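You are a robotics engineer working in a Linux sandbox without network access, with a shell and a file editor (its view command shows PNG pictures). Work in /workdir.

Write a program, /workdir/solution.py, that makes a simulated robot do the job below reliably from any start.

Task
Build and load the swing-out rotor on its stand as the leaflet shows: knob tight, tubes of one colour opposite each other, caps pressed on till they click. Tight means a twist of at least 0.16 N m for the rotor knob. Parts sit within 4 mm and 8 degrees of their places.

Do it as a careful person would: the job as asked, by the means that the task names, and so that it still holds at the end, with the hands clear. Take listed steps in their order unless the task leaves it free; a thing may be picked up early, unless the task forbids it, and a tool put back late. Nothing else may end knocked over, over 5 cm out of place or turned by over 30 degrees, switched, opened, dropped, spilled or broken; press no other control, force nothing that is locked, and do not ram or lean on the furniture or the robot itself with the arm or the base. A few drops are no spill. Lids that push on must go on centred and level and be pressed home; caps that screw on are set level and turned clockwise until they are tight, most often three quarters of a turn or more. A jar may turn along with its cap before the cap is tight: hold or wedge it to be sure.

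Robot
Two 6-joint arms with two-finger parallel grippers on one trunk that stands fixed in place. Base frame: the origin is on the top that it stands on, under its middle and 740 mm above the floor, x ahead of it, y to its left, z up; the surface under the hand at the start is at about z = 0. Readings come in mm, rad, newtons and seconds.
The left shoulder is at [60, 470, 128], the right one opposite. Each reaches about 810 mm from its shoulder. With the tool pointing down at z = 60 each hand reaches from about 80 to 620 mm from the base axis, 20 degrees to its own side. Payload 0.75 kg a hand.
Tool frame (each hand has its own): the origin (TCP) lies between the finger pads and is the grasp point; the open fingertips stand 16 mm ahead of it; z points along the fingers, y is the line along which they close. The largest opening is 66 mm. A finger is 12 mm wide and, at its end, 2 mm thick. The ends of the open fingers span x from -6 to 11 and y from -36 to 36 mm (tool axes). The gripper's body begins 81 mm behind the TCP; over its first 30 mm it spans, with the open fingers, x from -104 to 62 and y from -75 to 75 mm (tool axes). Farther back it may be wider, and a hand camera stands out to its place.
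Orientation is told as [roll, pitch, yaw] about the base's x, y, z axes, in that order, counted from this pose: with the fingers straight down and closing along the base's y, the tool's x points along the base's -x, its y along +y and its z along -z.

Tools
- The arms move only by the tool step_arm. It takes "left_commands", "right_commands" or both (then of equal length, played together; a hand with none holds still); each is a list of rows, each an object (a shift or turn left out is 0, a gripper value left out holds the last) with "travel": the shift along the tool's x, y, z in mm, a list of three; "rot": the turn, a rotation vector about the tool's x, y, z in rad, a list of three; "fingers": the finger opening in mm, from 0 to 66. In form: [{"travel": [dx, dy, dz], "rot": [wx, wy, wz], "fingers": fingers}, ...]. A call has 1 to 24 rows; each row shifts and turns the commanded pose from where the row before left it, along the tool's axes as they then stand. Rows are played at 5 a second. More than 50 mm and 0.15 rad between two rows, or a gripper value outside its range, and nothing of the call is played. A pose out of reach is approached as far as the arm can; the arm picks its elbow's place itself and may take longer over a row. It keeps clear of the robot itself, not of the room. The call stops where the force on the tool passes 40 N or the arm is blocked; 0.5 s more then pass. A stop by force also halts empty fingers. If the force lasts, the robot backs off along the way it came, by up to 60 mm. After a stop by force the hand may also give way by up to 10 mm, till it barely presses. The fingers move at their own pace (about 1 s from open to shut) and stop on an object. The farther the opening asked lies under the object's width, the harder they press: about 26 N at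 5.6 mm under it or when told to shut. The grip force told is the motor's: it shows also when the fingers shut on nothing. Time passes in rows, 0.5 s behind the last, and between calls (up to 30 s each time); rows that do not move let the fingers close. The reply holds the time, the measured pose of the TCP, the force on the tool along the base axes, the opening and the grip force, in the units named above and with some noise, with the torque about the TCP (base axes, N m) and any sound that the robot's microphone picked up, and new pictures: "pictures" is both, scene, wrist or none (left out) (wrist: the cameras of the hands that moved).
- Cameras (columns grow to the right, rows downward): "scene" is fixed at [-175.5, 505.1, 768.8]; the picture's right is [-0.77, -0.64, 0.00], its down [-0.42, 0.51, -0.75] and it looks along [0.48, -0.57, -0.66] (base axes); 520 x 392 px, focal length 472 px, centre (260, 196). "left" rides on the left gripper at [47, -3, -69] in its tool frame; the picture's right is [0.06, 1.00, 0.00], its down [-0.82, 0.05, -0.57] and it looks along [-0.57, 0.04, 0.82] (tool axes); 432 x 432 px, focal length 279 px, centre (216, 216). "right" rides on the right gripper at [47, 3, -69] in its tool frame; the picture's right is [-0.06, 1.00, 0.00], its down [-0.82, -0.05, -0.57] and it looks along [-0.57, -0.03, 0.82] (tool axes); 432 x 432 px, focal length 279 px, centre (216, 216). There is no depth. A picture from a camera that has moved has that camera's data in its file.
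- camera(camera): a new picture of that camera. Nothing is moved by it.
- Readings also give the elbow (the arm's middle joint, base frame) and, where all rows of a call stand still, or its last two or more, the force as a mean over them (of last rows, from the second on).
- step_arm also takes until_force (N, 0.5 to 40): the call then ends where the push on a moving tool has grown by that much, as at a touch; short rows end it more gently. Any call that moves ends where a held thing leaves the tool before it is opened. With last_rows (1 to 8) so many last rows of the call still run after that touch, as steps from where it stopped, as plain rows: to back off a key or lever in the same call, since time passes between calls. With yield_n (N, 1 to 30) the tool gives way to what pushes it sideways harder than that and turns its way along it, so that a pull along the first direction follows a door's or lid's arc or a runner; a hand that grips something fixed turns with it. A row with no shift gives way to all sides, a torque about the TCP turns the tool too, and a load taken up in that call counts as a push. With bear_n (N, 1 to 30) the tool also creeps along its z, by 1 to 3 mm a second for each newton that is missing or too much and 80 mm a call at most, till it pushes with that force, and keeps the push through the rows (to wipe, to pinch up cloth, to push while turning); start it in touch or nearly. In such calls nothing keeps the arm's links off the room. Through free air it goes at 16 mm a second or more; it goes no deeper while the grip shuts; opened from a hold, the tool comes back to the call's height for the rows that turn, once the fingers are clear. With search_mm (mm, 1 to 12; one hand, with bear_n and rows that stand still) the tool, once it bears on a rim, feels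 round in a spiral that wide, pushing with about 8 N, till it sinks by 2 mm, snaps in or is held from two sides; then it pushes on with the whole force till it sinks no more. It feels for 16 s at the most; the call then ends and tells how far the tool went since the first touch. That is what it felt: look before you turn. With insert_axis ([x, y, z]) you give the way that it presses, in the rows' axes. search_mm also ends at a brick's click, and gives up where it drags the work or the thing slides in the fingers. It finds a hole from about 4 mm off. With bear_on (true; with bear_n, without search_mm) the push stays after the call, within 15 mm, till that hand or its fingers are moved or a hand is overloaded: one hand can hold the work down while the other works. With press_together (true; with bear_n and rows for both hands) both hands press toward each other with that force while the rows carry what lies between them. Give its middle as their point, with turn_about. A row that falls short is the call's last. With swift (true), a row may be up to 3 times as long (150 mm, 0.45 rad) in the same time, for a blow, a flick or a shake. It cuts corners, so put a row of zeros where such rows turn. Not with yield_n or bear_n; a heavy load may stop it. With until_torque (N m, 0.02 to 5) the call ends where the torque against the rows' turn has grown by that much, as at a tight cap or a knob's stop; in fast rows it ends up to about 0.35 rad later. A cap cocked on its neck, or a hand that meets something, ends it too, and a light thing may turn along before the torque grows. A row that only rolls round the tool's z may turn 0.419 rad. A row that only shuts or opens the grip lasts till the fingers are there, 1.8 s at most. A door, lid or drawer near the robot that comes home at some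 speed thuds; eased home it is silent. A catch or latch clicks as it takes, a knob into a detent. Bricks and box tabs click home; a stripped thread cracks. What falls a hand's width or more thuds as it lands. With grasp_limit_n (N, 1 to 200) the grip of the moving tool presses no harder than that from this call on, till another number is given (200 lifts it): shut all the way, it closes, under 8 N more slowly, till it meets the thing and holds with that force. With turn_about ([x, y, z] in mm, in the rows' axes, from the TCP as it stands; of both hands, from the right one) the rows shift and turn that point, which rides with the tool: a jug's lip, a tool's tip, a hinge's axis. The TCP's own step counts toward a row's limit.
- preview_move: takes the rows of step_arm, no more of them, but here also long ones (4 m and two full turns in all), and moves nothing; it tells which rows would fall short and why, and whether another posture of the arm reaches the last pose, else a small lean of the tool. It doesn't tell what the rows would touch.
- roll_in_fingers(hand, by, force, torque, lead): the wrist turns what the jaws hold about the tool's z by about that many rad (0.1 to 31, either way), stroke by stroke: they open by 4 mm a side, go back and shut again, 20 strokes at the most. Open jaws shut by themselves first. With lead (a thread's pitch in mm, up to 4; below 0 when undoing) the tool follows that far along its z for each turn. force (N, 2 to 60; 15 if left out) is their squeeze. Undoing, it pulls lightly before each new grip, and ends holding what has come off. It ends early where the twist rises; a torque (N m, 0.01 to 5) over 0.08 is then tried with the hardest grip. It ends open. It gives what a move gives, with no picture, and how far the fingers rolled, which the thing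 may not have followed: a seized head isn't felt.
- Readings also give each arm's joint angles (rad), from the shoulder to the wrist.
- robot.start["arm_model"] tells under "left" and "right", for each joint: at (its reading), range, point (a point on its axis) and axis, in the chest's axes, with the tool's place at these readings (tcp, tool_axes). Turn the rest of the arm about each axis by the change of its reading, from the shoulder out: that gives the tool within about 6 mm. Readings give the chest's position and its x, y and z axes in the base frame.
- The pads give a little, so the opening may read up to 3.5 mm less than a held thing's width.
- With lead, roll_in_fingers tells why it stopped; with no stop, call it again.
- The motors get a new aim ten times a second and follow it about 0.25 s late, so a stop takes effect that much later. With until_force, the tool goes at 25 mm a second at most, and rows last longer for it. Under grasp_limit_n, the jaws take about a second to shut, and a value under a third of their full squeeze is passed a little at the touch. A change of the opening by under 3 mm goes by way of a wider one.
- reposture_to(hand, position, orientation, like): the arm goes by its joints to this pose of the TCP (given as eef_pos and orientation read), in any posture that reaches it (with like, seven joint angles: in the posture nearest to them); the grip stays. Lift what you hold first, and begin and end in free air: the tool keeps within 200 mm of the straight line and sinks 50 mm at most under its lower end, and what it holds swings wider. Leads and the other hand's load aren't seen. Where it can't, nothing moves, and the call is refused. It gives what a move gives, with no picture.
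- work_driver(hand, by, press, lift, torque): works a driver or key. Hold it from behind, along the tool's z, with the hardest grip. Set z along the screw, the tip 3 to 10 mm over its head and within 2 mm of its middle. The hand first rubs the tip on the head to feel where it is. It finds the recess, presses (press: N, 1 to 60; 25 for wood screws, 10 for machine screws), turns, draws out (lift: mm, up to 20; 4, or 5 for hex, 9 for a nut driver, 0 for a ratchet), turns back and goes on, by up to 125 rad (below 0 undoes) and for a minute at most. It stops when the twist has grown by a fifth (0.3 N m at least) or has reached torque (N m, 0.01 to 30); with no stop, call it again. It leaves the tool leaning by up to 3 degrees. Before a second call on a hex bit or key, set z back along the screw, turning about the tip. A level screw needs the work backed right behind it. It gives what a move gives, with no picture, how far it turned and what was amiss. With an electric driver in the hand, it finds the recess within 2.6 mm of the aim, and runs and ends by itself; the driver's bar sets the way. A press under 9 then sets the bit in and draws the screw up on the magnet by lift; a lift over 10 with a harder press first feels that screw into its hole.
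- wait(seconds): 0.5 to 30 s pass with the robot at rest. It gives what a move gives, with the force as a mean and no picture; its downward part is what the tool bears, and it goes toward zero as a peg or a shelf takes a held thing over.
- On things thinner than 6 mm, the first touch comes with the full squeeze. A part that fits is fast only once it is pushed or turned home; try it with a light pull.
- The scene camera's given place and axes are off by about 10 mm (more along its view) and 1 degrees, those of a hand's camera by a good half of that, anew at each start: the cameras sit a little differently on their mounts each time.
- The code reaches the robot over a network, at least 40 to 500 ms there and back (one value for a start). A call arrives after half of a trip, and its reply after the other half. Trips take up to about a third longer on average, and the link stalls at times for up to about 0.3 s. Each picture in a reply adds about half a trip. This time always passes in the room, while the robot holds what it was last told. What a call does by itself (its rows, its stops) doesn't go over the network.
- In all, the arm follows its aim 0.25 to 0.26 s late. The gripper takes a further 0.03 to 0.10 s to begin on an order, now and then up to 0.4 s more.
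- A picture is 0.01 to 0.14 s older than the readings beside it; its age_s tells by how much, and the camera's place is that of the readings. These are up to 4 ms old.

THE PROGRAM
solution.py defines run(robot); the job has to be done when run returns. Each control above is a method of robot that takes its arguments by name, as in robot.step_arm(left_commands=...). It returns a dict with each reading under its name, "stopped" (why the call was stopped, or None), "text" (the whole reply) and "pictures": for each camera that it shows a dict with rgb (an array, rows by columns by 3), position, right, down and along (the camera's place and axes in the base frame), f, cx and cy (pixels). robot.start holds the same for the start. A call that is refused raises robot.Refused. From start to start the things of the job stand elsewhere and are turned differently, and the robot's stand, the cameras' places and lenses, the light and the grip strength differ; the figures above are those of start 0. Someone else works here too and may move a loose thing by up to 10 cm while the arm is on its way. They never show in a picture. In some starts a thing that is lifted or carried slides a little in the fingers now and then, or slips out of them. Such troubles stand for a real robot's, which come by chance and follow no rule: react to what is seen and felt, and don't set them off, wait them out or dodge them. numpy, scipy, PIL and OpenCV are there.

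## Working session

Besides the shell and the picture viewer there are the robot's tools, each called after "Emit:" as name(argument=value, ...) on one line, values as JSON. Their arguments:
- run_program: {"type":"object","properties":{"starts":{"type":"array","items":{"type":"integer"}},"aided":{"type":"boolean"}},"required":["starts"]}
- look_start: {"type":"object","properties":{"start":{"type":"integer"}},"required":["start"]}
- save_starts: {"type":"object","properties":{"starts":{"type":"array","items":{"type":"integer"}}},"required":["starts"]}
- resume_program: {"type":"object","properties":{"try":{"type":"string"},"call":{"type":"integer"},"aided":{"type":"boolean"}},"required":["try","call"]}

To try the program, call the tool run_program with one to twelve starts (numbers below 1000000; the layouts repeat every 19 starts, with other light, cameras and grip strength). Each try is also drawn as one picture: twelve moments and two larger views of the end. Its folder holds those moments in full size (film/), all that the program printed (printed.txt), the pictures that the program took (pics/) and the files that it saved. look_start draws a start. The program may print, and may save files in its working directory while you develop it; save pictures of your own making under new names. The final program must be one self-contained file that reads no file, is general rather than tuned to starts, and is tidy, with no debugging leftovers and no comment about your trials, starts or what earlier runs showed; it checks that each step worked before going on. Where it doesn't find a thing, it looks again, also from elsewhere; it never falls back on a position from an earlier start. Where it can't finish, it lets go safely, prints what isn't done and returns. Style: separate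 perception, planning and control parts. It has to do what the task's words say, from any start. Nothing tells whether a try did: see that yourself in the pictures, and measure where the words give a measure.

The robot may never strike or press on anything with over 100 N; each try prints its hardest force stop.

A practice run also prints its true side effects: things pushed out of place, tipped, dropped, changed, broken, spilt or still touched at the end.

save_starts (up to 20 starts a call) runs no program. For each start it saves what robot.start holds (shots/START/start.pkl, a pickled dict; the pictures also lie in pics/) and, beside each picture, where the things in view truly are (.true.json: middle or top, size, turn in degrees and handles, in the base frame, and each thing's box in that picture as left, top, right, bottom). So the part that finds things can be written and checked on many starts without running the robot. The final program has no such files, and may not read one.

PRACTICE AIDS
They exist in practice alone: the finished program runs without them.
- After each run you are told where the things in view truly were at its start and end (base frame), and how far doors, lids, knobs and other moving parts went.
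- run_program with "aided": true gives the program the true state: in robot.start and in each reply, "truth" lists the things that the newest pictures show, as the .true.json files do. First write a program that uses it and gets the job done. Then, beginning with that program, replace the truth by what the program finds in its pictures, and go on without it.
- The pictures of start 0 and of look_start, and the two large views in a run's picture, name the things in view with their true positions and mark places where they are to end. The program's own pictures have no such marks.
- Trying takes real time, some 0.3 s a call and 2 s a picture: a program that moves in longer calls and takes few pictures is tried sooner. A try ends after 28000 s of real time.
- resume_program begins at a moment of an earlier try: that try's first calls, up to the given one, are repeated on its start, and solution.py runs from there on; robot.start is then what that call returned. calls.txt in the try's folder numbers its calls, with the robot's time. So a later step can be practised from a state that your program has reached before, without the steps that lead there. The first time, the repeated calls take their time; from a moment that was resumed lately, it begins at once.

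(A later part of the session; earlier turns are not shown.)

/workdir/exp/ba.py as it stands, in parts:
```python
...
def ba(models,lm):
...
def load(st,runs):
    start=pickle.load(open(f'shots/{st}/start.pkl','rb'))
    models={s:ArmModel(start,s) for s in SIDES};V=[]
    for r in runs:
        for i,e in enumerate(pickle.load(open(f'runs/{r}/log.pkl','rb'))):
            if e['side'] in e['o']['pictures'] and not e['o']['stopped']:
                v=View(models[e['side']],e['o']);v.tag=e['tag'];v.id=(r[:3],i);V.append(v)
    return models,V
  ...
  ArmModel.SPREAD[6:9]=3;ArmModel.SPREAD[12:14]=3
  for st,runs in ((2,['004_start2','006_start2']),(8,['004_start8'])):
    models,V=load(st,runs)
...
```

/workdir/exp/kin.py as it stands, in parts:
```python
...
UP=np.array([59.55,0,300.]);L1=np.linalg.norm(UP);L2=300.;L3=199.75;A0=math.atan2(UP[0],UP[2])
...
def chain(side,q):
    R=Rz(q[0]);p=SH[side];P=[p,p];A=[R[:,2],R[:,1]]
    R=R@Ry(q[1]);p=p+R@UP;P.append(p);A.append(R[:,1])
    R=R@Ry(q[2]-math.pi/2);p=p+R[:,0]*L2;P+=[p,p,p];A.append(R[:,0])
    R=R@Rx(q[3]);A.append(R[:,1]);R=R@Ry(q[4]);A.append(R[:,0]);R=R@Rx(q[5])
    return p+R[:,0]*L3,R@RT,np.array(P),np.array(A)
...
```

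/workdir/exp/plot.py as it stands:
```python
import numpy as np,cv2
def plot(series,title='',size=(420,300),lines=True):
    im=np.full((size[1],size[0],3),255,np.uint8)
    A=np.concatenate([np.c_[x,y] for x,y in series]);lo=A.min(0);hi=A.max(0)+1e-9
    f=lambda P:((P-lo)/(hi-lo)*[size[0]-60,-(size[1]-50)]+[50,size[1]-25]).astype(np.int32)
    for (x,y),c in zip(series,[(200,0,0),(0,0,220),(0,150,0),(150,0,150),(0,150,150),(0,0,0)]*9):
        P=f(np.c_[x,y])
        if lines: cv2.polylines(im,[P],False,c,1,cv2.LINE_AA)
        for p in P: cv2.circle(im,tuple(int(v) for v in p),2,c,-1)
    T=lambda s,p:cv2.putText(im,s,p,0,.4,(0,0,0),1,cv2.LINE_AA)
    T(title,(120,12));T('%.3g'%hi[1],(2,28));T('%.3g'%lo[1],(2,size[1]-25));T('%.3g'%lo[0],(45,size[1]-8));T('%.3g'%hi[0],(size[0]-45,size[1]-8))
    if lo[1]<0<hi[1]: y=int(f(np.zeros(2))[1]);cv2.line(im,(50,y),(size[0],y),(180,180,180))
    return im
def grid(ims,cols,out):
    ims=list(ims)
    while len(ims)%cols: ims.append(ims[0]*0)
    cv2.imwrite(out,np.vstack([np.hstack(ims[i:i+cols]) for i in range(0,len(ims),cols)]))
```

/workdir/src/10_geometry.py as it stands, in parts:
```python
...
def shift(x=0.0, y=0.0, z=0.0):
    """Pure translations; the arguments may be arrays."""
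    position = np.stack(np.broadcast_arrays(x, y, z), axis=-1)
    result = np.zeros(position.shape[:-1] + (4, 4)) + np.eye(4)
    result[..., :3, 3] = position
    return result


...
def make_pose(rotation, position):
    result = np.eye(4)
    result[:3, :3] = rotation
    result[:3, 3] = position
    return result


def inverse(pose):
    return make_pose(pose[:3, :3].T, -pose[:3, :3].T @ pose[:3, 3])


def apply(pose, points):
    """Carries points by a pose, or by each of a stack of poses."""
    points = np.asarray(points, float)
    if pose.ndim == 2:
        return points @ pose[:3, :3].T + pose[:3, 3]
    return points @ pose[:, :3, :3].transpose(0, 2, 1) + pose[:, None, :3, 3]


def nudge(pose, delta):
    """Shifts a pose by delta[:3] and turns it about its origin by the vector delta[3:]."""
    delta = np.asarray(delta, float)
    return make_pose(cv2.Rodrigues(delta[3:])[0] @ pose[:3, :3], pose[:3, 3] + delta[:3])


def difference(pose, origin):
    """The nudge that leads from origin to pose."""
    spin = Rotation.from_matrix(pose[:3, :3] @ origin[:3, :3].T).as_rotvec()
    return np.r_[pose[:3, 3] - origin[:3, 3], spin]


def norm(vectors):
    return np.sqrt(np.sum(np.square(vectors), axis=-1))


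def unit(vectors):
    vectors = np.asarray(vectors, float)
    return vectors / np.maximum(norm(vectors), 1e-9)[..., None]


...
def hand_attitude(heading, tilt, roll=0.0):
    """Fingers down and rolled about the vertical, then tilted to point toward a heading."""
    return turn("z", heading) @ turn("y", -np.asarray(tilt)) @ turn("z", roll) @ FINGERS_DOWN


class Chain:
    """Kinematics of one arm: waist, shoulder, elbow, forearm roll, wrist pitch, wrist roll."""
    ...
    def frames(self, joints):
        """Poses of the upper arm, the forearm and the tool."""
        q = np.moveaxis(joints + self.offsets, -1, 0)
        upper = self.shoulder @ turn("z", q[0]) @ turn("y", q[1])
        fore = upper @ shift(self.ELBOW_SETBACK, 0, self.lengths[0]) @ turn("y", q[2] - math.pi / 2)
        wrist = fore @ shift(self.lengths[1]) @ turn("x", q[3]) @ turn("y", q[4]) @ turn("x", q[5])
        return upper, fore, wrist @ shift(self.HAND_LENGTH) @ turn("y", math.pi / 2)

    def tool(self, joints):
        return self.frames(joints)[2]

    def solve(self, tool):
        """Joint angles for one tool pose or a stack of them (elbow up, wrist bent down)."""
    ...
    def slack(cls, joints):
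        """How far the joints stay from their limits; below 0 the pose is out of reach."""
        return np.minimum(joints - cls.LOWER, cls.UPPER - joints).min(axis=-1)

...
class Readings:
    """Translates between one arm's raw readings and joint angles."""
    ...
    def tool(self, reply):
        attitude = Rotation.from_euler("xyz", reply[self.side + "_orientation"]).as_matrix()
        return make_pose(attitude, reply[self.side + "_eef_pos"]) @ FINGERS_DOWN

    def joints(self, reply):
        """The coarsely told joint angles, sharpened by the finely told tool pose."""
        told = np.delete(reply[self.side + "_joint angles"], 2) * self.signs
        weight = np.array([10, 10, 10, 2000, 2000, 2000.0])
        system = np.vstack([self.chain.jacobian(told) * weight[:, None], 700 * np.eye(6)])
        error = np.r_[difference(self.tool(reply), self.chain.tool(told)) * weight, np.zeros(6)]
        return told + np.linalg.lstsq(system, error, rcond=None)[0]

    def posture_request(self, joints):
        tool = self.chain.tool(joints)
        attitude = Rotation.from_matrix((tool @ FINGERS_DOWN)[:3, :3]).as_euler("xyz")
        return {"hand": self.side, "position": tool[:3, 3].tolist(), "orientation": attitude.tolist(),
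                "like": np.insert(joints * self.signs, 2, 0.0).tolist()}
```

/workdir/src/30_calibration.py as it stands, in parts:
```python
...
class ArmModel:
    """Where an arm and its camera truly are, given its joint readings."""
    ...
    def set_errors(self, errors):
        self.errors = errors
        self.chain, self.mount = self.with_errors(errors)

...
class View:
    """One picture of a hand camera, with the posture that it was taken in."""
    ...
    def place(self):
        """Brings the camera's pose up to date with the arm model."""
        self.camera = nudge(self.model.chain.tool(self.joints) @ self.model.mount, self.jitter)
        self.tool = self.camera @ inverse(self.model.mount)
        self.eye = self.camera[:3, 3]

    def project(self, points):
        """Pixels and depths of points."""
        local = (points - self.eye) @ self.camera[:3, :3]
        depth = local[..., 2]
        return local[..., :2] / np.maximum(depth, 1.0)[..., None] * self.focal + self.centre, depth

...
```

```bash
cd /workdir; cat > exp/meas.py <<'E'
__name__='x'
exec(open('exp/ba.py').read())
models,V=load(2,['004_start2','006_start2'])
err,jit,PTS=pickle.load(open('exp/cal2.pkl','rb'))
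for s in SIDES: models[s].set_errors(err[s])
for v in V: v.jitter=jit[v.id];v.place()
B={v.id[1]:v for v in V if v.id[0]=='006'}
def rect(v,o,ex,ey,xr,yr,s,step=10,gam=0.6):
    xs=np.arange(xr[0],xr[1],1/s);ys=np.arange(yr[1],yr[0],-1/s)
    P=np.array(o)+xs[None,:,None]*np.array(ex)+ys[:,None,None]*np.array(ey)
    uv=v.project(P)[0].astype(np.float32)
    im=cv2.remap(v.rgb,uv[...,0],uv[...,1],cv2.INTER_CUBIC);im=(255*(im/255.)**gam).astype(np.uint8);g=im.copy()
    for x in range(int(np.ceil(xr[0]/step))*step,int(xr[1]),step):
        u=int(round((x-xr[0])*s));cv2.line(g,(u,0),(u,9999),(255,0,0));cv2.putText(im,str(x),(u+1,10),0,.33,(255,255,0));cv2.putText(g,str(x),(u+1,10),0,.33,(255,255,0))
    for y in range(int(np.ceil(yr[0]/step))*step,int(yr[1]),step):
        u=int(round((yr[1]-y)*s));cv2.line(g,(0,u),(9999,u),(255,0,0));cv2.putText(im,str(y),(0,u-1),0,.33,(255,255,0));cv2.putText(g,str(y),(0,u-1),0,.33,(255,255,0))
    return cv2.addWeighted(im,.7,g,.3,0)
def side(v,c,xr,yr,s,step=10,gam=.6):
    d=unit(np.r_[(np.array(c)-v.eye)[:2],0]);return rect(v,c,np.cross(d,UP),UP,xr,yr,s,step,gam)
def out(rows,f='v/m.jpg'):
    R=[]
    for r in rows:
        h=max(i.shape[0] for i in r);R.append(np.hstack([np.pad(i,((0,h-i.shape[0]),(0,4),(0,0))) for i in r]))
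    w=max(r.shape[1] for r in R)
    cv2.imwrite(f,np.vstack([np.pad(r,((0,4),(0,w-r.shape[1]),(0,0))) for r in R])[:,:,::-1],[1,92])
E
cat > /tmp/t.py <<'E'
exec(open('exp/meas.py').read())
L=pickle.load(open('runs/006_start2/log.pkl','rb'))
ims=[]
for i,ax in ((149,1),(153,0),(161,0)):
    T=models['right'].chain.tool(models['right'].readings.joints(L[i]['o']))
    print((inverse(T)@B[i].camera)[:3,3])
    ims.append(rect(B[i],T[:3,3],T[:3,ax],-T[:3,2],(-120,90) if ax==0 else (-90,90),(-30,240),3,20,.5))
out([ims])
E
python3 /tmp/t.py
```

```text
[324.96320065   0.51478627 -54.86759212]
[  2.50427    326.22282048 -55.80312465]
[  -4.10293796 -325.85722854  -53.11177402]
```

View /workdir/v/m.jpg

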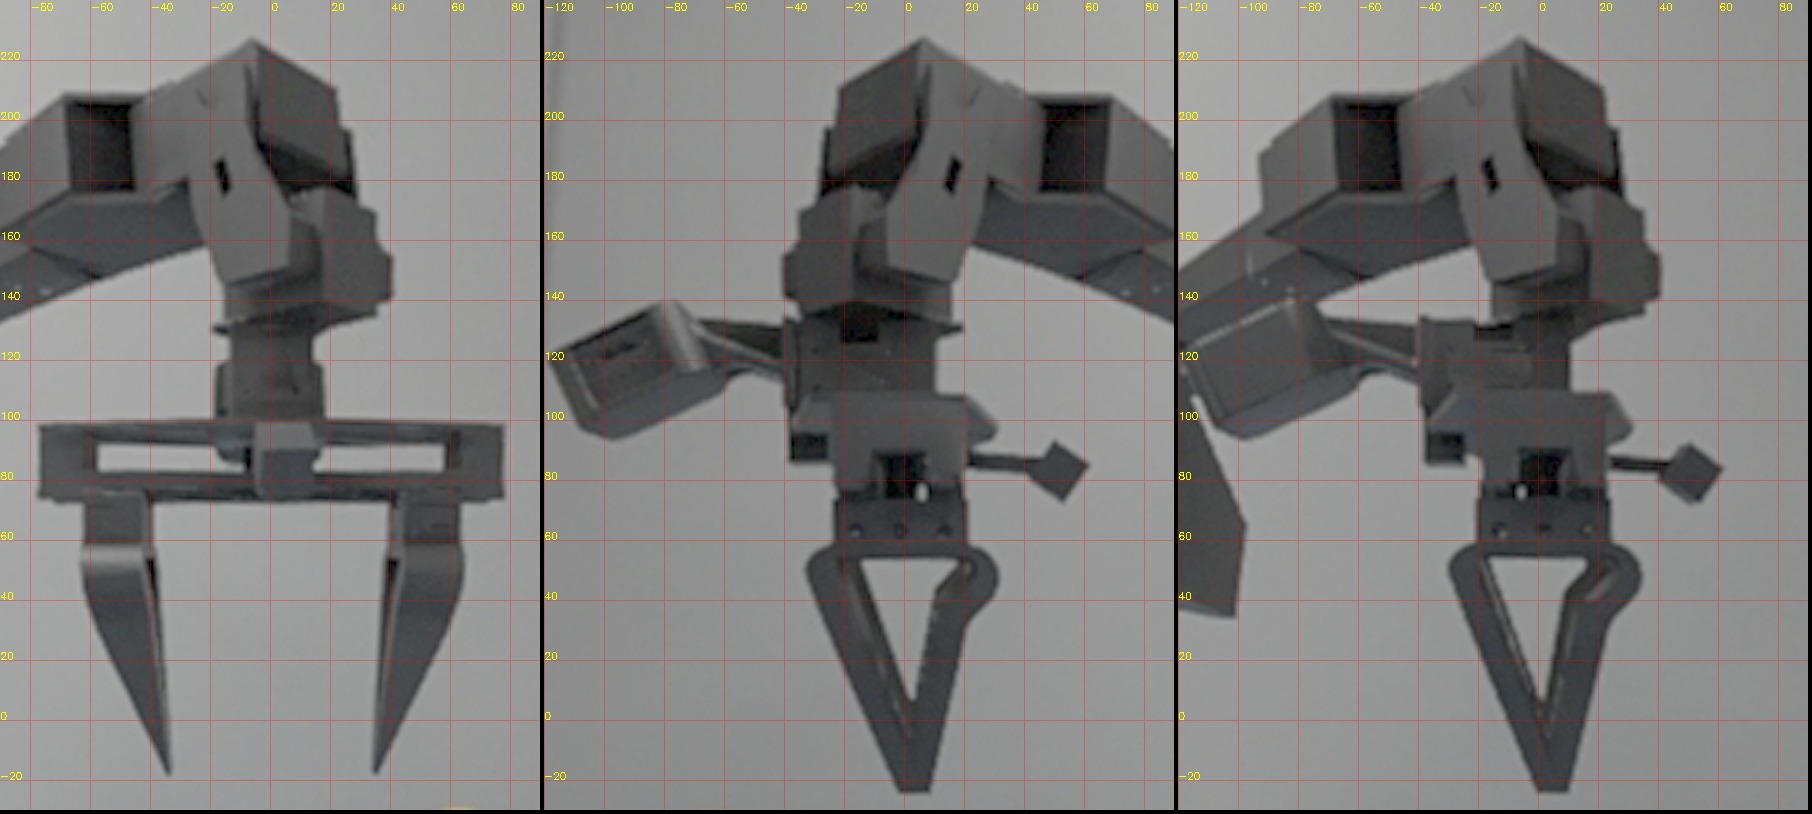

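```bash
cd /workdir; cat > /tmp/t.py <<'E'
exec(open('exp/meas.py').read())
# rough multi-view circle fit to anchor the frame
from scipy.optimize import minimize
def G(v):
    if not hasattr(v,'g'):
        f=cv2.GaussianBlur(np.sqrt(v.rgb.astype(np.float32)+5),(0,0),1.0);v.g=np.stack([cv2.Sobel(f,-1,1,0),cv2.Sobel(f,-1,0,1)],-1).reshape(432,432,6)/8
    return v.g
a=np.linspace(0,2*np.pi,72,endpoint=False);C=np.c_[np.cos(a),np.sin(a),0*a]
def sc(x,vs):
    s=0
    for v in vs:
        uv=v.project(x[:3]+x[3]*C)[0];t=np.roll(uv,1,0)-np.roll(uv,-1,0);n=unit(t[:,::-1]*[1,-1])
        g=np.stack([ndimage.map_coordinates(G(v)[...,k],uv.T[::-1],order=1) for k in range(6)],-1).reshape(-1,3,2)
        r=norm((g*n[:,None]).sum(-1));s+=(r/(r+.3)).mean()
    return -s/len(vs)
res=[]
for name,x0,ids in (('hub',[413,145,38,19],[3,6,9,12,15,18,21,24,27,30,33]),('bucket',[249,-221,90,18.8],[83,86,89,92,104,77]),('adapter',[221,-113,99,15],[95,98,101,104,107,113]),('collar',[288,-139,12,16],[110,113,116,83,89,92,95]),('knob',[471,-127,28,18.5],[119,122,125,65,68,71,74]),('cap',[428,-380,55,21],[128,131,134,137]),('bucket',[230,-35,90,18.8],[107,95,113]),('adapter',[169,-313,99,15],[86,89])):
    vs=[B[i] for i in ids];x0=np.array(x0,float)
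    c=min((x0+[dx,dy,dz,0] for dx in range(-4,5,2) for dy in range(-4,5,2) for dz in range(-6,7,2)),key=lambda x:sc(x,vs))
    f=minimize(sc,c,args=(vs,),method='Nelder-Mead',options=dict(initial_simplex=c+np.r_[np.zeros((1,4)),np.diag([.7,.7,1,.3])],xatol=.02,fatol=1e-4))
    print(name,(f.x-x0).round(2),f.x[3].round(2),round(f.fun,2));res.append((x0[:3],f.x[:3]))
A=np.array(res);m=A.mean(0);R,_=Rotation.align_vectors(A[:,0]-m[0],A[:,1]-m[1]);T=make_pose(R.as_matrix(),m[0]-R.apply(m[1]))
print((apply(T,A[:,1])-A[:,0]).round(2),difference(T,np.eye(4)));pickle.dump(T,open('exp/T2.pkl','wb'))
E
python3 /tmp/t.py
cat >> exp/meas.py <<'E'
def align():
    T=pickle.load(open('exp/T2.pkl','rb'))
    for m in models.values(): m.chain.shoulder=T@m.chain.shoulder
    for v in V: v.place()
    return apply(T,PTS)
E
cat > /tmp/t.py <<'E'
exec(open('exp/meas.py').read());align()
X,Y=np.eye(3)[:2]
S=[385,-106,0]
out([[rect(B[15],[413,145,20],X,Y,(-90,90),(-90,90),4.5),rect(B[36],[413,145,20],X,Y,(-35,35),(30,90),9,5),rect(B[30],[413,145,38],X,Y,(-25,25),(-25,25),9,5)],
[rect(B[33],[413,145,0]+X*-27,Y,UP,(25,95),(-5,30),10,5),rect(B[27],[413,145,0]+Y*27,-X,UP,(25,95),(-5,30),10,5),rect(B[68],S+UP*8,X,Y,(-65,65),(-65,65),3.5)]])
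E
python3 /tmp/t.py
```

```text
hub [-2.27  0.66  2.02 -0.05] 18.95 -0.69
bucket [-2.58  1.27  1.14  0.25] 19.05 -0.79
adapter [-3.05  1.19  1.59 -0.38] 14.62 -0.82
collar [-2.47  1.35  1.8  -0.31] 15.69 -0.82
knob [-2.51  0.88  1.3   0.24] 18.74 -0.76
cap [-2.57  1.07 -0.56  0.48] 21.48 -0.47
bucket [-2.99  0.73  1.33  0.14] 18.94 -0.82
adapter [-3.81  0.08  0.2  -0.18] 14.82 -0.44
[[ 0.24 -0.26 -0.41]
 [ 0.26  0.43  0.35]
 [-0.32  0.37  0.28]
 [ 0.33  0.19  0.65]
 [ 0.26 -0.04  0.18]
 [ 0.44  0.24 -0.52]
 [-0.33 -0.13 -0.34]
 [-0.89 -0.8  -0.19]] [ 2.67019797 -1.50602714 -1.93309298 -0.00469682 -0.00045632  0.00096631]
```

View /workdir/v/m.jpg

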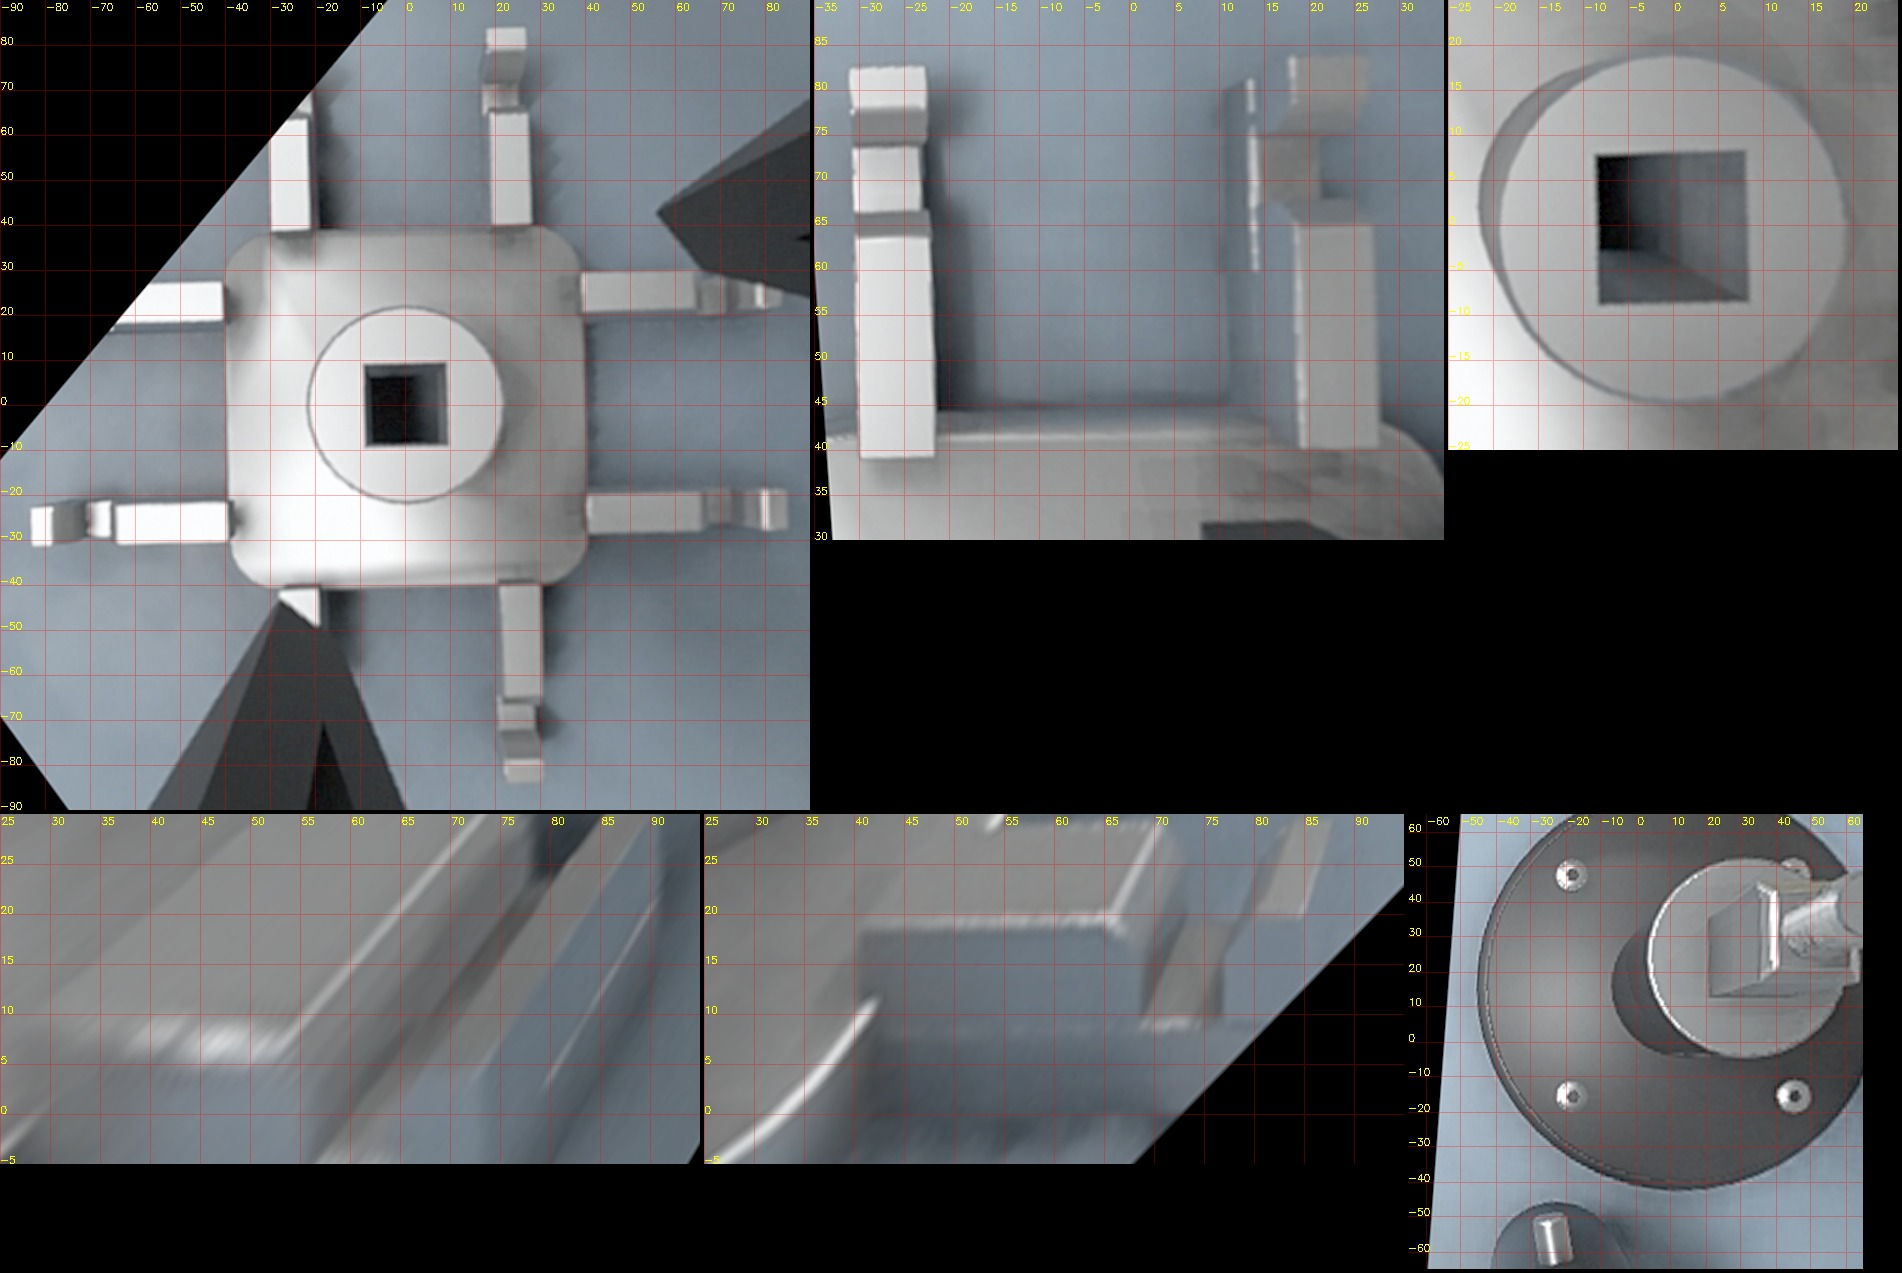

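```bash
cd /workdir; cat > /tmp/t.py <<'E'
exec(open('exp/meas.py').read());P=align()
X,Y=np.eye(3)[:2]
S=np.array([396.5,-90,0])
out([[side(B[80],S,(-25,25),(55,150),7,5),side(B[51],S,(-25,25),(55,150),7,5),side(B[107],[230,-35,0],(-32,32),(20,105),7,5),side(B[45],[200,236,0],(-20,20),(40,135),7,5),side(B[131],[428,-380,0],(-28,28),(-20,75),7,5)],
[rect(B[86],[249.3,-220.6,90],X,Y,(-30,30),(-25,25),8,5,.45),rect(B[101],[220.7,-112.6,99],X,Y,(-20,20),(-20,20),10,5,1),rect(B[113],[288.3,-138.8,12],X,Y,(-20,20),(-20,20),10,5,1),side(B[51],[471,-127,0],(-25,25),(-10,40),6,5,.45),side(B[80],[362,-171,0],(-10,30),(50,110),7,5)]])
print(P.shape)
Q=P[(P[:,0]>530)&(P[:,1]<130)&(P[:,2]>10)&(P[:,0]<720)]
for _ in range(8):
    c=np.linalg.lstsq(np.c_[Q[:,1:],np.ones(len(Q))],Q[:,0],rcond=None)[0];e=np.c_[Q[:,1:],np.ones(len(Q))]@c-Q[:,0];Q=Q[abs(e)<max(1,2.5*e.std())]
print(c,len(Q),Q.min(0),Q.max(0))
E
python3 /tmp/t.py
```

```text
(774, 3)
[  0.01272911   0.56842138 532.8844409 ] 528 [ 539.74252783 -296.20776242   14.8632911 ] [684.66365596 111.37191397 265.4619155 ]
```

View /workdir/v/m.jpg

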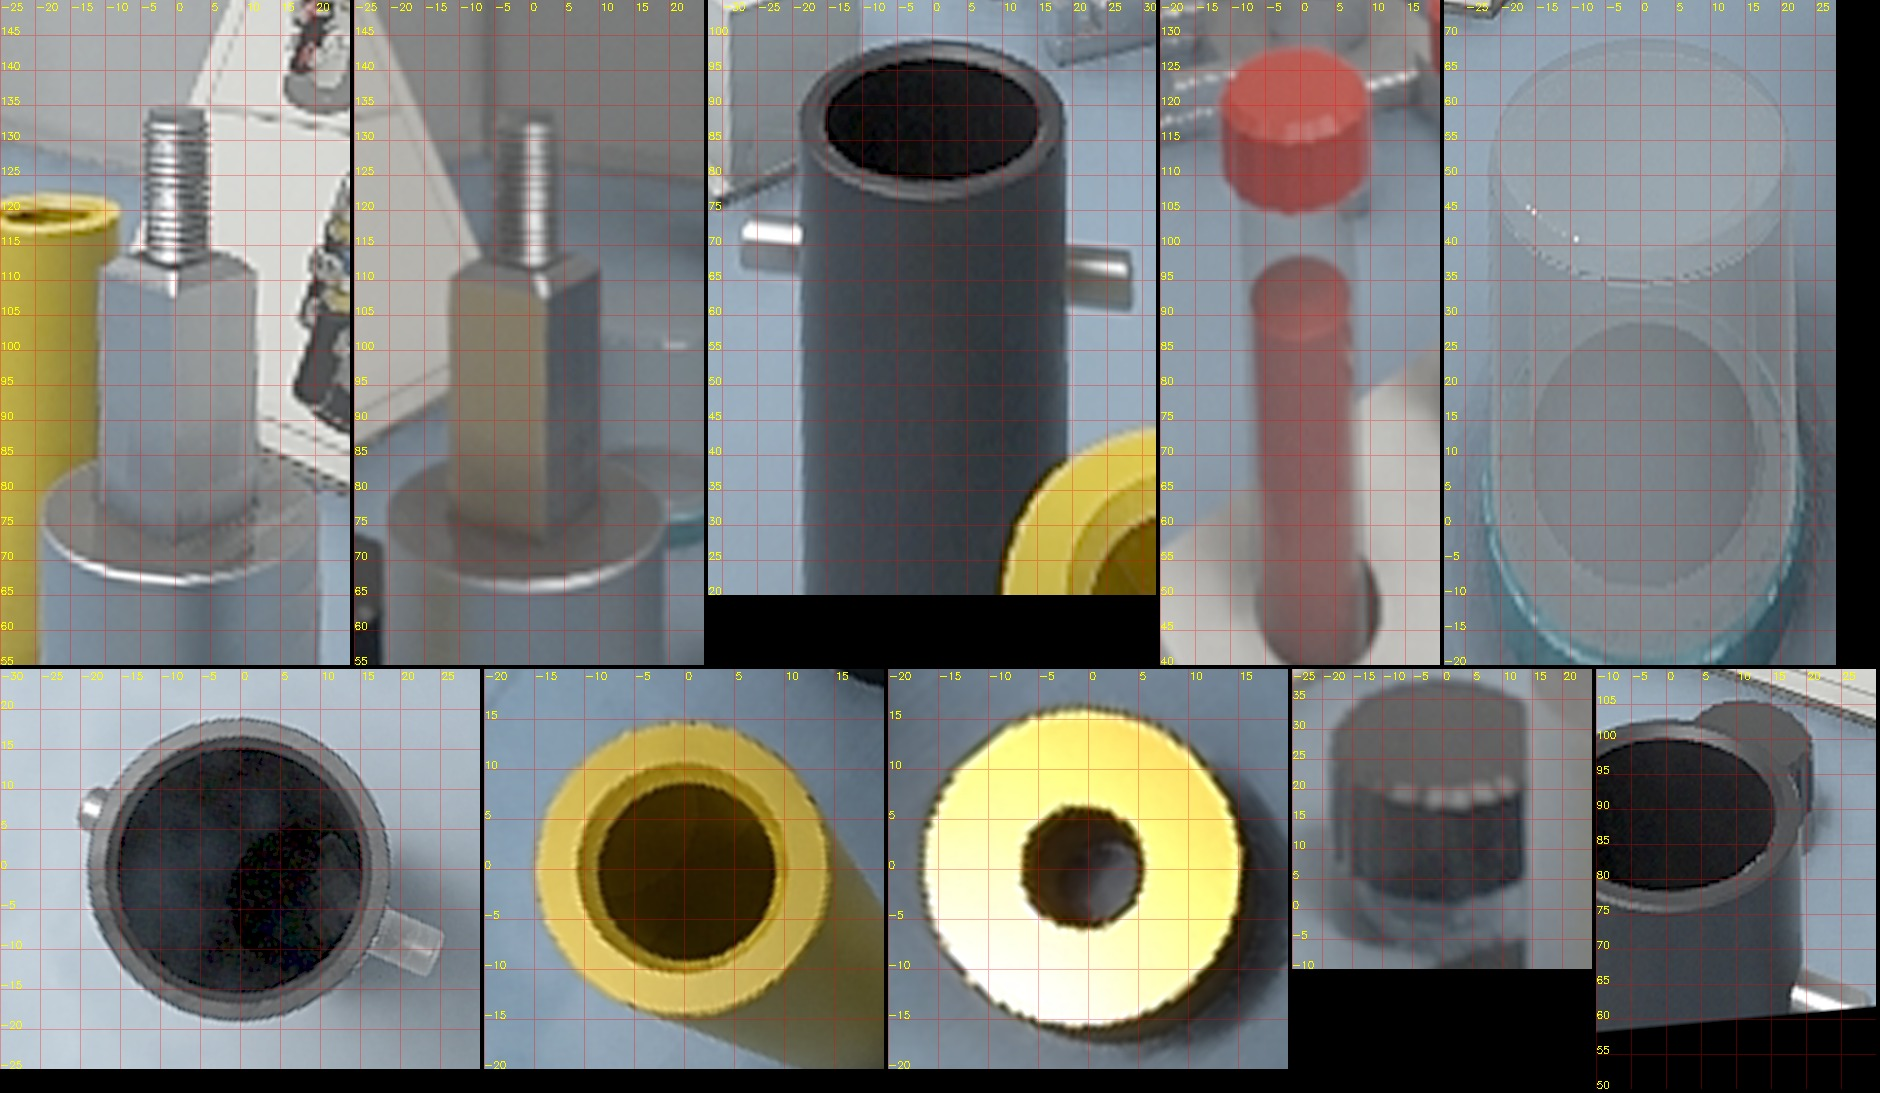

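```bash
cd /workdir
cat > src/60_control.py <<'E'
# ======================================================================================
# Control
# ======================================================================================

class Trouble(Exception):
    """A step did not work out."""


class LagModel:
    """Learns how far each joint comes to rest from its command, through weight and friction."""

    def __init__(self):
        # For each joint: sag per load, friction, friction per load, and a slowly wandering rest.
        self.terms = np.zeros((6, 4))
        self.terms[1:3, 0] = 0.002, 0.004
        self.terms[:, 1] = -0.004, -0.005, -0.007, -0.001, -0.002, -0.005
        self.doubt = np.tile(np.diag([0.002, 0.002, 0.001, 0.002]) ** 2, (6, 1, 1))

    @staticmethod
    def _causes(chain, joints, way):
        upper, fore, tool = chain.frames(joints)
        wrist = apply(fore, [300, 0, 0])
        masses = [(8.2, apply(upper, [40, 0, 205])), (5.2, apply(fore, [140, 0, 0])),
                  (6.9, apply(tool, [-12, 0, -108]))]
        load = np.zeros(6)
        for joint, pivot, borne in ((1, upper[:3, 3], masses), (2, fore[:3, 3], masses[1:]), (4, wrist, masses[2:])):
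            load[joint] = sum(weight * np.cross(UP, at - pivot) @ upper[:3, 1] for weight, at in borne) / 1000
        return np.column_stack([load, way, way * np.abs(load), np.ones(6)])

    def lag(self, chain, joints, way):
        return (self._causes(chain, joints, way) * self.terms).sum(axis=1)

    def learn(self, chain, joints, way, lag, travel):
        self.doubt[:, 3, 3] += 0.001**2 + 0.003**2 * min(norm(travel), 1.0)
        for joint, causes in enumerate(self._causes(chain, joints, way)):
            if abs(way[joint]) > 0.99:
                gain = self.doubt[joint] @ causes / (causes @ self.doubt[joint] @ causes + 0.002**2)
                self.terms[joint] += gain * np.clip(lag[joint] - causes @ self.terms[joint], -0.03, 0.03)
                self.doubt[joint] -= np.outer(gain, causes @ self.doubt[joint])

    def load_changed(self):
        self.doubt[[1, 2, 4], 3, 3] += 0.006**2


class Arm:
    """Moves one arm in terms of joint angles and true poses."""

    ROWS_PER_CALL = 24
    STILL = {"travel": [0.0, 0.0, 0.0]}

    def __init__(self, robot, side):
        self.robot, self.side = robot, side
        self.model = ArmModel(robot.start, side)
        self.told = self.model.readings.chain
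        self.lags = LagModel()
        self.way = np.zeros(6)
        self.load = None
        self.clicks = 0
        self._read(robot.start)
        self.command = self.joints.copy()
        self.command_known = False

    @property
    def tool(self):
        return self.model.chain.tool(self.joints)

    def _read(self, reply):
        self.reply = reply
        self.joints = self.model.readings.joints(reply)
        self.opening = reply[self.side + "_gripper_width"]
        self.force = np.array(reply[self.side + "_force"])
        self.clicks += "click" in reply["text"]

    def _step(self, rows, **options):
        self._read(self.robot.step_arm(**{self.side + "_commands": rows}, **options))
        if self.reply["stopped"] or "out of reach" in self.reply["text"]:
            self.command = self.joints.copy()
            self.command_known = "measured one" in self.reply["text"]
            raise Trouble(f"the {self.side} arm was stopped: {self.reply['stopped'] or 'out of reach'}")

    def take_hold_of_command(self):
        """Gives the arm an absolute command, from which relative rows can be counted."""
        if not self.command_known:
            self.command = self._command_for(self.joints)
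            self._read(self.robot.reposture_to(**self.model.readings.posture_request(self.command)))
            self.command_known = True

    def _command_for(self, joints):
        return np.clip(joints - self.lags.lag(self.told, joints, self.way), Chain.LOWER - 0.03, Chain.UPPER + 0.03)

    def send(self, commands):
        """Plays joint commands as they are, one row each."""
        tools = self.told.tool(np.vstack([self.command, commands]))
        steps = [difference(inverse(a) @ b, np.eye(4)) for a, b in zip(tools, tools[1:])]
        rows = [{"travel": step[:3].tolist(), "rot": step[3:].tolist()} for step in steps]
        for first in range(0, len(rows), self.ROWS_PER_CALL):
            self._step(rows[first:first + self.ROWS_PER_CALL])
        self.command = np.array(commands[-1])

    def follow(self, postures, pace=40.0, free=True):
        """Goes through postures at up to pace mm a row; in free air it learns its lag."""
        start = self.joints
        corners = np.vstack([start, postures])
        fine = np.vstack([start] + [np.linspace(a, b, 21)[1:] for a, b in zip(corners, corners[1:])])
        tools = self.told.tool(fine)
        spin = Rotation.from_matrix(tools[1:, :3, :3] @ tools[:-1, :3, :3].transpose(0, 2, 1)).magnitude()
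        effort = np.maximum(norm(np.diff(tools[:, :3, 3], axis=0)), 330 * spin)
        progress = np.r_[0, np.cumsum(effort + 1e-6)]
        strides = [0.3 * pace]
        while sum(strides) < progress[-1]:
            strides.insert(len(strides) // 2, min(0.3 + 0.35 * (len(strides) // 2), 1) * pace)
        stops = np.cumsum(strides) * progress[-1] / sum(strides)
        commands, last = [self.command], start
        for joints in np.column_stack([np.interp(stops, progress, column) for column in fine.T]):
            self.way = np.clip(self.way + (joints - last) / 0.0012, -1, 1)
            command, last = self._command_for(joints), joints
            step = difference(self.told.tool(command), self.told.tool(commands[-1]))
            pieces = math.ceil(max(norm(step[:3]) / 48, norm(step[3:]) / 0.144, 1e-9))
            commands += list(np.linspace(commands[-1], command, pieces + 1)[1:])
        self.send(commands[1:])
        if free:
            self.lags.learn(self.told, self.joints, self.way, self.joints - self.command, self.joints - start)

    def glide(self, tool, pace=20.0, free=True):
        """Moves the tool along a straight line."""
        start = self.tool
        step = difference(tool, start)
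        shares = np.linspace(0, 1, 2 + int(norm(step[:3]) / 6))[1:]
        postures = self.model.chain.solve(np.array([nudge(start, share * step) for share in shares]))
        if Chain.slack(postures).min() < -0.03:
            raise Trouble(f"a pose is out of the {self.side} arm's reach")
        self.follow(postures, pace, free)

    def grip(self, opening):
        self._step([{"fingers": float(opening)}, self.STILL])

    def look(self):
        self._step([self.STILL], pictures="wrist")
        return View(self.model, self.reply)


E
mkdir -p dev; cat > dev/shim.py <<'E'


# ---- development shim ----
import pickle as _pk, time as _time, traceback as _tb, zlib as _z
class _Rec:
    def __init__(s,r):
        s._r=r;s.start=r.start;s.Refused=r.Refused;s.f=open('log.pkl','wb');s.n=0;s._dump('start',{},r.start)
    def _dump(s,name,kw,o):
        o=dict(o);P={}
        for k,p in (o.get('pictures') or {}).items():
            p=dict(p);p['rgb']=cv2.imencode('.webp',np.ascontiguousarray(p['rgb']),[cv2.IMWRITE_WEBP_QUALITY,101])[1];P[k]=p
        o['pictures']=P;_pk.dump((name,kw,o),s.f);s.f.flush()
    def __getattr__(s,name):
        def call(**kw):
            try: o=getattr(s._r,name)(**kw)
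            except s.Refused as e:
                print('  !! refused',name,e);s._dump(name,kw,{'refused':str(e)});raise
            s.n+=1;s._dump(name,kw,o);s.last=o
            ex=[l[:260] for l in o['text'].split('\n') if not l.startswith(('left_','right_','clock','chest','left joints','right joints','hardest','stops so'))]
            if ex: print('  !!',s.n,name,ex)
            return o
        return call
def note(*a):
    print(f'[{_REC.n} {_time.time()-_T0:.0f}s]',*[np.round(x,2) if isinstance(x,(float,np.ndarray)) else x for x in a])
_T0=_time.time()
np.set_printoptions(suppress=True,linewidth=200)
_run=run
def run(robot):
    global _REC
    _REC=_Rec(robot)
    try: _run(_REC)
    except BaseException: print(_tb.format_exc()[-1500:])
    print('real',round(_time.time()-_T0),'cpu',round(_time.process_time()))
    print(('.'*99+'\n')*22)
E
cat > dev/log.py <<'E'
import pickle,cv2,glob
def readlog(run):
    f=open(glob.glob(f'/workdir/runs/{run}')[0]+'/log.pkl','rb');L=[]
    while True:
        try: e=pickle.load(f)
        except Exception: break
        for p in e[2]['pictures'].values(): p['rgb']=cv2.imdecode(p['rgb'],1)
        L.append(e)
    return L
E
cat > exp/e5.py <<'E'
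SURVEY = {
    "right": [(340, -400, 270, 0, 0, 0), (380, -370, 240, 0, 0, -55), (340, -360, 270, 0, -10, -115), (380, -370, 230, 20, 15, 10),
              (370, -330, 280, 0, 0, 75), (370, -300, 270, 30, 10, 120), (340, -200, 260, 45, 10, 130), (360, -170, 240, 0, 0, 90),
              (330, -190, 270, 45, -12, 0), (340, -200, 220, 90, 25, -80), (330, -160, 270, 0, 0, -40), (280, -110, 270, 60, 0, -160),
              (220, -150, 270, 0, 0, 20), (260, -30, 230, 60, 25, -75), (340, -40, 230, 50, 20, -110)],
    "left": [(330, 260, 270, 0, 0, -30), (370, 200, 240, 0, 0, -90), (330, 190, 270, -45, 5, -100), (220, 190, 280, 0, 0, -50),
             (200, 90, 270, 0, 0, 10), (330, 70, 250, 0, 0, 50), (350, 60, 230, -55, 25, 50), (310, 80, 260, 0, -10, -20),
             (330, 60, 230, -70, 25, 0), (240, 30, 270, -70, 5, -30), (280, -60, 240, -65, 30, 100), (260, 100, 220, 0, 25, -30)]}
def run(robot):
    arms={s:Arm(robot,s) for s in SIDES}
    home={s:a.told.solve(shift(340,420 if s=='left' else -420,300)@hand_attitude(0,0)) for s,a in arms.items()}
    for s,a in arms.items(): a.take_hold_of_command();a.follow([home[s]])
    for s,a in arms.items():
        for x,y,z,h,t,r in SURVEY[s]:
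            a.follow([a.told.solve(shift(x,y,z)@hand_attitude(h*DEG,t*DEG,r*DEG))]);a.look()
        if s=='left': a.follow([home[s]])
    a=arms['right'];rng=np.random.default_rng(0);tip=[0,0,80]
    for k in range(TESTS):
        T=shift(rng.uniform(280,360),rng.uniform(-200,-60),290)@hand_attitude(50*DEG,rng.uniform(20,35)*DEG)
        a.follow([a.told.solve(T)]);E=[]
        for dz in (-10,-10,-10,-10,-13,-16,-19,-22,-25,-28,-38,-48):
            G=shift(z=dz)@T;a.glide(G);E.append(apply(a.tool,tip)-apply(G,tip))
        note('lat',norm(np.array(E)[:,:2]),'z',np.array(E)[:,2])
TESTS=5
E
cat > /tmp/t.py <<'E'
import pickle
for f in ('00_head','10_geometry','30_calibration','60_control'): exec(open(f'src/{f}.py').read())
exec(open('exp/e5.py').read());np.set_printoptions(suppress=True)
st=pickle.load(open('shots/2/start.pkl','rb'))
for s in SIDES:
    c=Readings(st,s).chain
    for x,y,z,h,t,r in SURVEY[s]:
        T=shift(x,y,z)@hand_attitude(h*DEG,t*DEG,r*DEG);q=c.solve(T);u,f,t=c.frames(q)
        G=apply(t,[[-112,0,-110],[0,75,-85],[0,-75,-85],[0,0,16]])
        print(s,q.round(2),Chain.slack(q).round(2),np.abs(t-T).max().round(3),'elbow',apply(u,[-12,-52,290])[1].round(),'miny',G[:,1].min().round(),'leaf',(G[:,0]-.568*G[:,2]).max().round())
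E
python3 /tmp/t.py; cat src/00* src/10* src/30* src/60* exp/e5.py dev/shim.py > solution.py
```

```text
left [-0.66 -0.05  1.49  0.    1.7  -0.14] 0.42 0.0 elbow 445.0 miny 195.0 leaf 211.0
left [-0.72  0.18  1.3  -0.    1.66  0.85] 0.46 0.0 elbow 404.0 miny 88.0 leaf 260.0
left [-0.8   0.05  1.37  0.    1.63  1.73] 0.49 0.0 elbow 432.0 miny 132.0 leaf 187.0
left [-1.05 -0.11  1.52  0.    1.73 -0.18] 0.39 0.0 elbow 482.0 miny 104.0 leaf 70.0
left [-1.22  0.17  1.21  0.    1.76 -1.39] 0.36 0.0 elbow 416.0 miny 16.0 leaf 94.0
left [-0.98  0.5   0.78  0.    1.86 -1.85] 0.26 0.0 elbow 335.0 miny 22.0 leaf 198.0
left [-0.95  0.2   1.37 -0.    1.14 -0.87] 0.92 0.0 elbow 403.0 miny 19.0 leaf 231.0
left [-0.94  0.51  0.73 -0.15  2.   -0.65] 0.12 0.0 elbow 333.0 miny 10.0 leaf 234.0
left [-0.94  0.17  1.41 -0.13  1.14  0.31] 0.92 0.0 elbow 409.0 miny 8.0 leaf 214.0
left [-1.18  0.4   0.88 -0.    1.78  0.56] 0.34 0.0 elbow 357.0 miny -71.0 leaf 108.0
left [-1.19  0.42  1.04  0.03  1.17 -1.8 ] 0.71 0.0 elbow 352.0 miny -74.0 leaf 165.0
left [-1.27  0.1   1.54  0.42  1.38 -0.8 ] 0.74 0.0 elbow 439.0 miny 35.0 leaf 150.0
right [ 0.24 -0.23  1.68 -0.    1.69  0.24] 0.43 0.0 elbow -539.0 miny -475.0 leaf 236.0
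right [ 0.3  -0.08  1.62 -0.    1.6   1.26] 0.52 0.0 elbow -530.0 miny -462.0 leaf 257.0
right [ 0.34 -0.08  1.53  0.06  1.85  2.36] 0.27 0.0 elbow -531.0 miny -462.0 leaf 227.0
right [ 0.29 -0.25  1.85  0.01  1.27 -0.23] 0.85 0.0 elbow -544.0 miny -443.0 leaf 262.0
right [ 0.42 -0.05  1.46  0.    1.74 -0.88] 0.38 0.0 elbow -528.0 miny -349.0 leaf 235.0
right [ 0.5  -0.13  1.59  0.    1.51 -2.12] 0.61 0.0 elbow -539.0 miny -372.0 leaf 228.0
right [ 0.77 -0.01  1.49  0.    1.49 -2.29] 0.63 0.0 elbow -518.0 miny -285.0 leaf 203.0
right [ 0.79  0.23  1.23  0.    1.68 -0.79] 0.44 0.0 elbow -468.0 miny -170.0 leaf 250.0
right [0.8  0.27 1.08 0.   2.   0.02] 0.12 0.0 elbow -459.0 miny -231.0 leaf 222.0
right [ 0.59 -0.07  1.75  0.38  1.24  0.33] 0.88 0.0 elbow -532.0 miny -303.0 leaf 264.0
right [ 0.85  0.2   1.18 -0.    1.77  1.55] 0.35 0.0 elbow -470.0 miny -232.0 leaf 200.0
right [ 1.02  0.24  1.11 -0.    1.79  2.77] 0.2 0.0 elbow -448.0 miny -220.0 leaf 152.0
right [ 1.11  0.    1.43 -0.    1.71  0.76] 0.41 0.0 elbow -503.0 miny -220.0 leaf 109.0
right [ 1.16  0.14  1.46 -0.06  1.12  1.44] 0.9 0.0 elbow -466.0 miny -128.0 leaf 149.0
right [ 1.01  0.3   1.2  -0.05  1.3   2.06] 0.82 0.0 elbow -434.0 miny -164.0 leaf 221.0
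```

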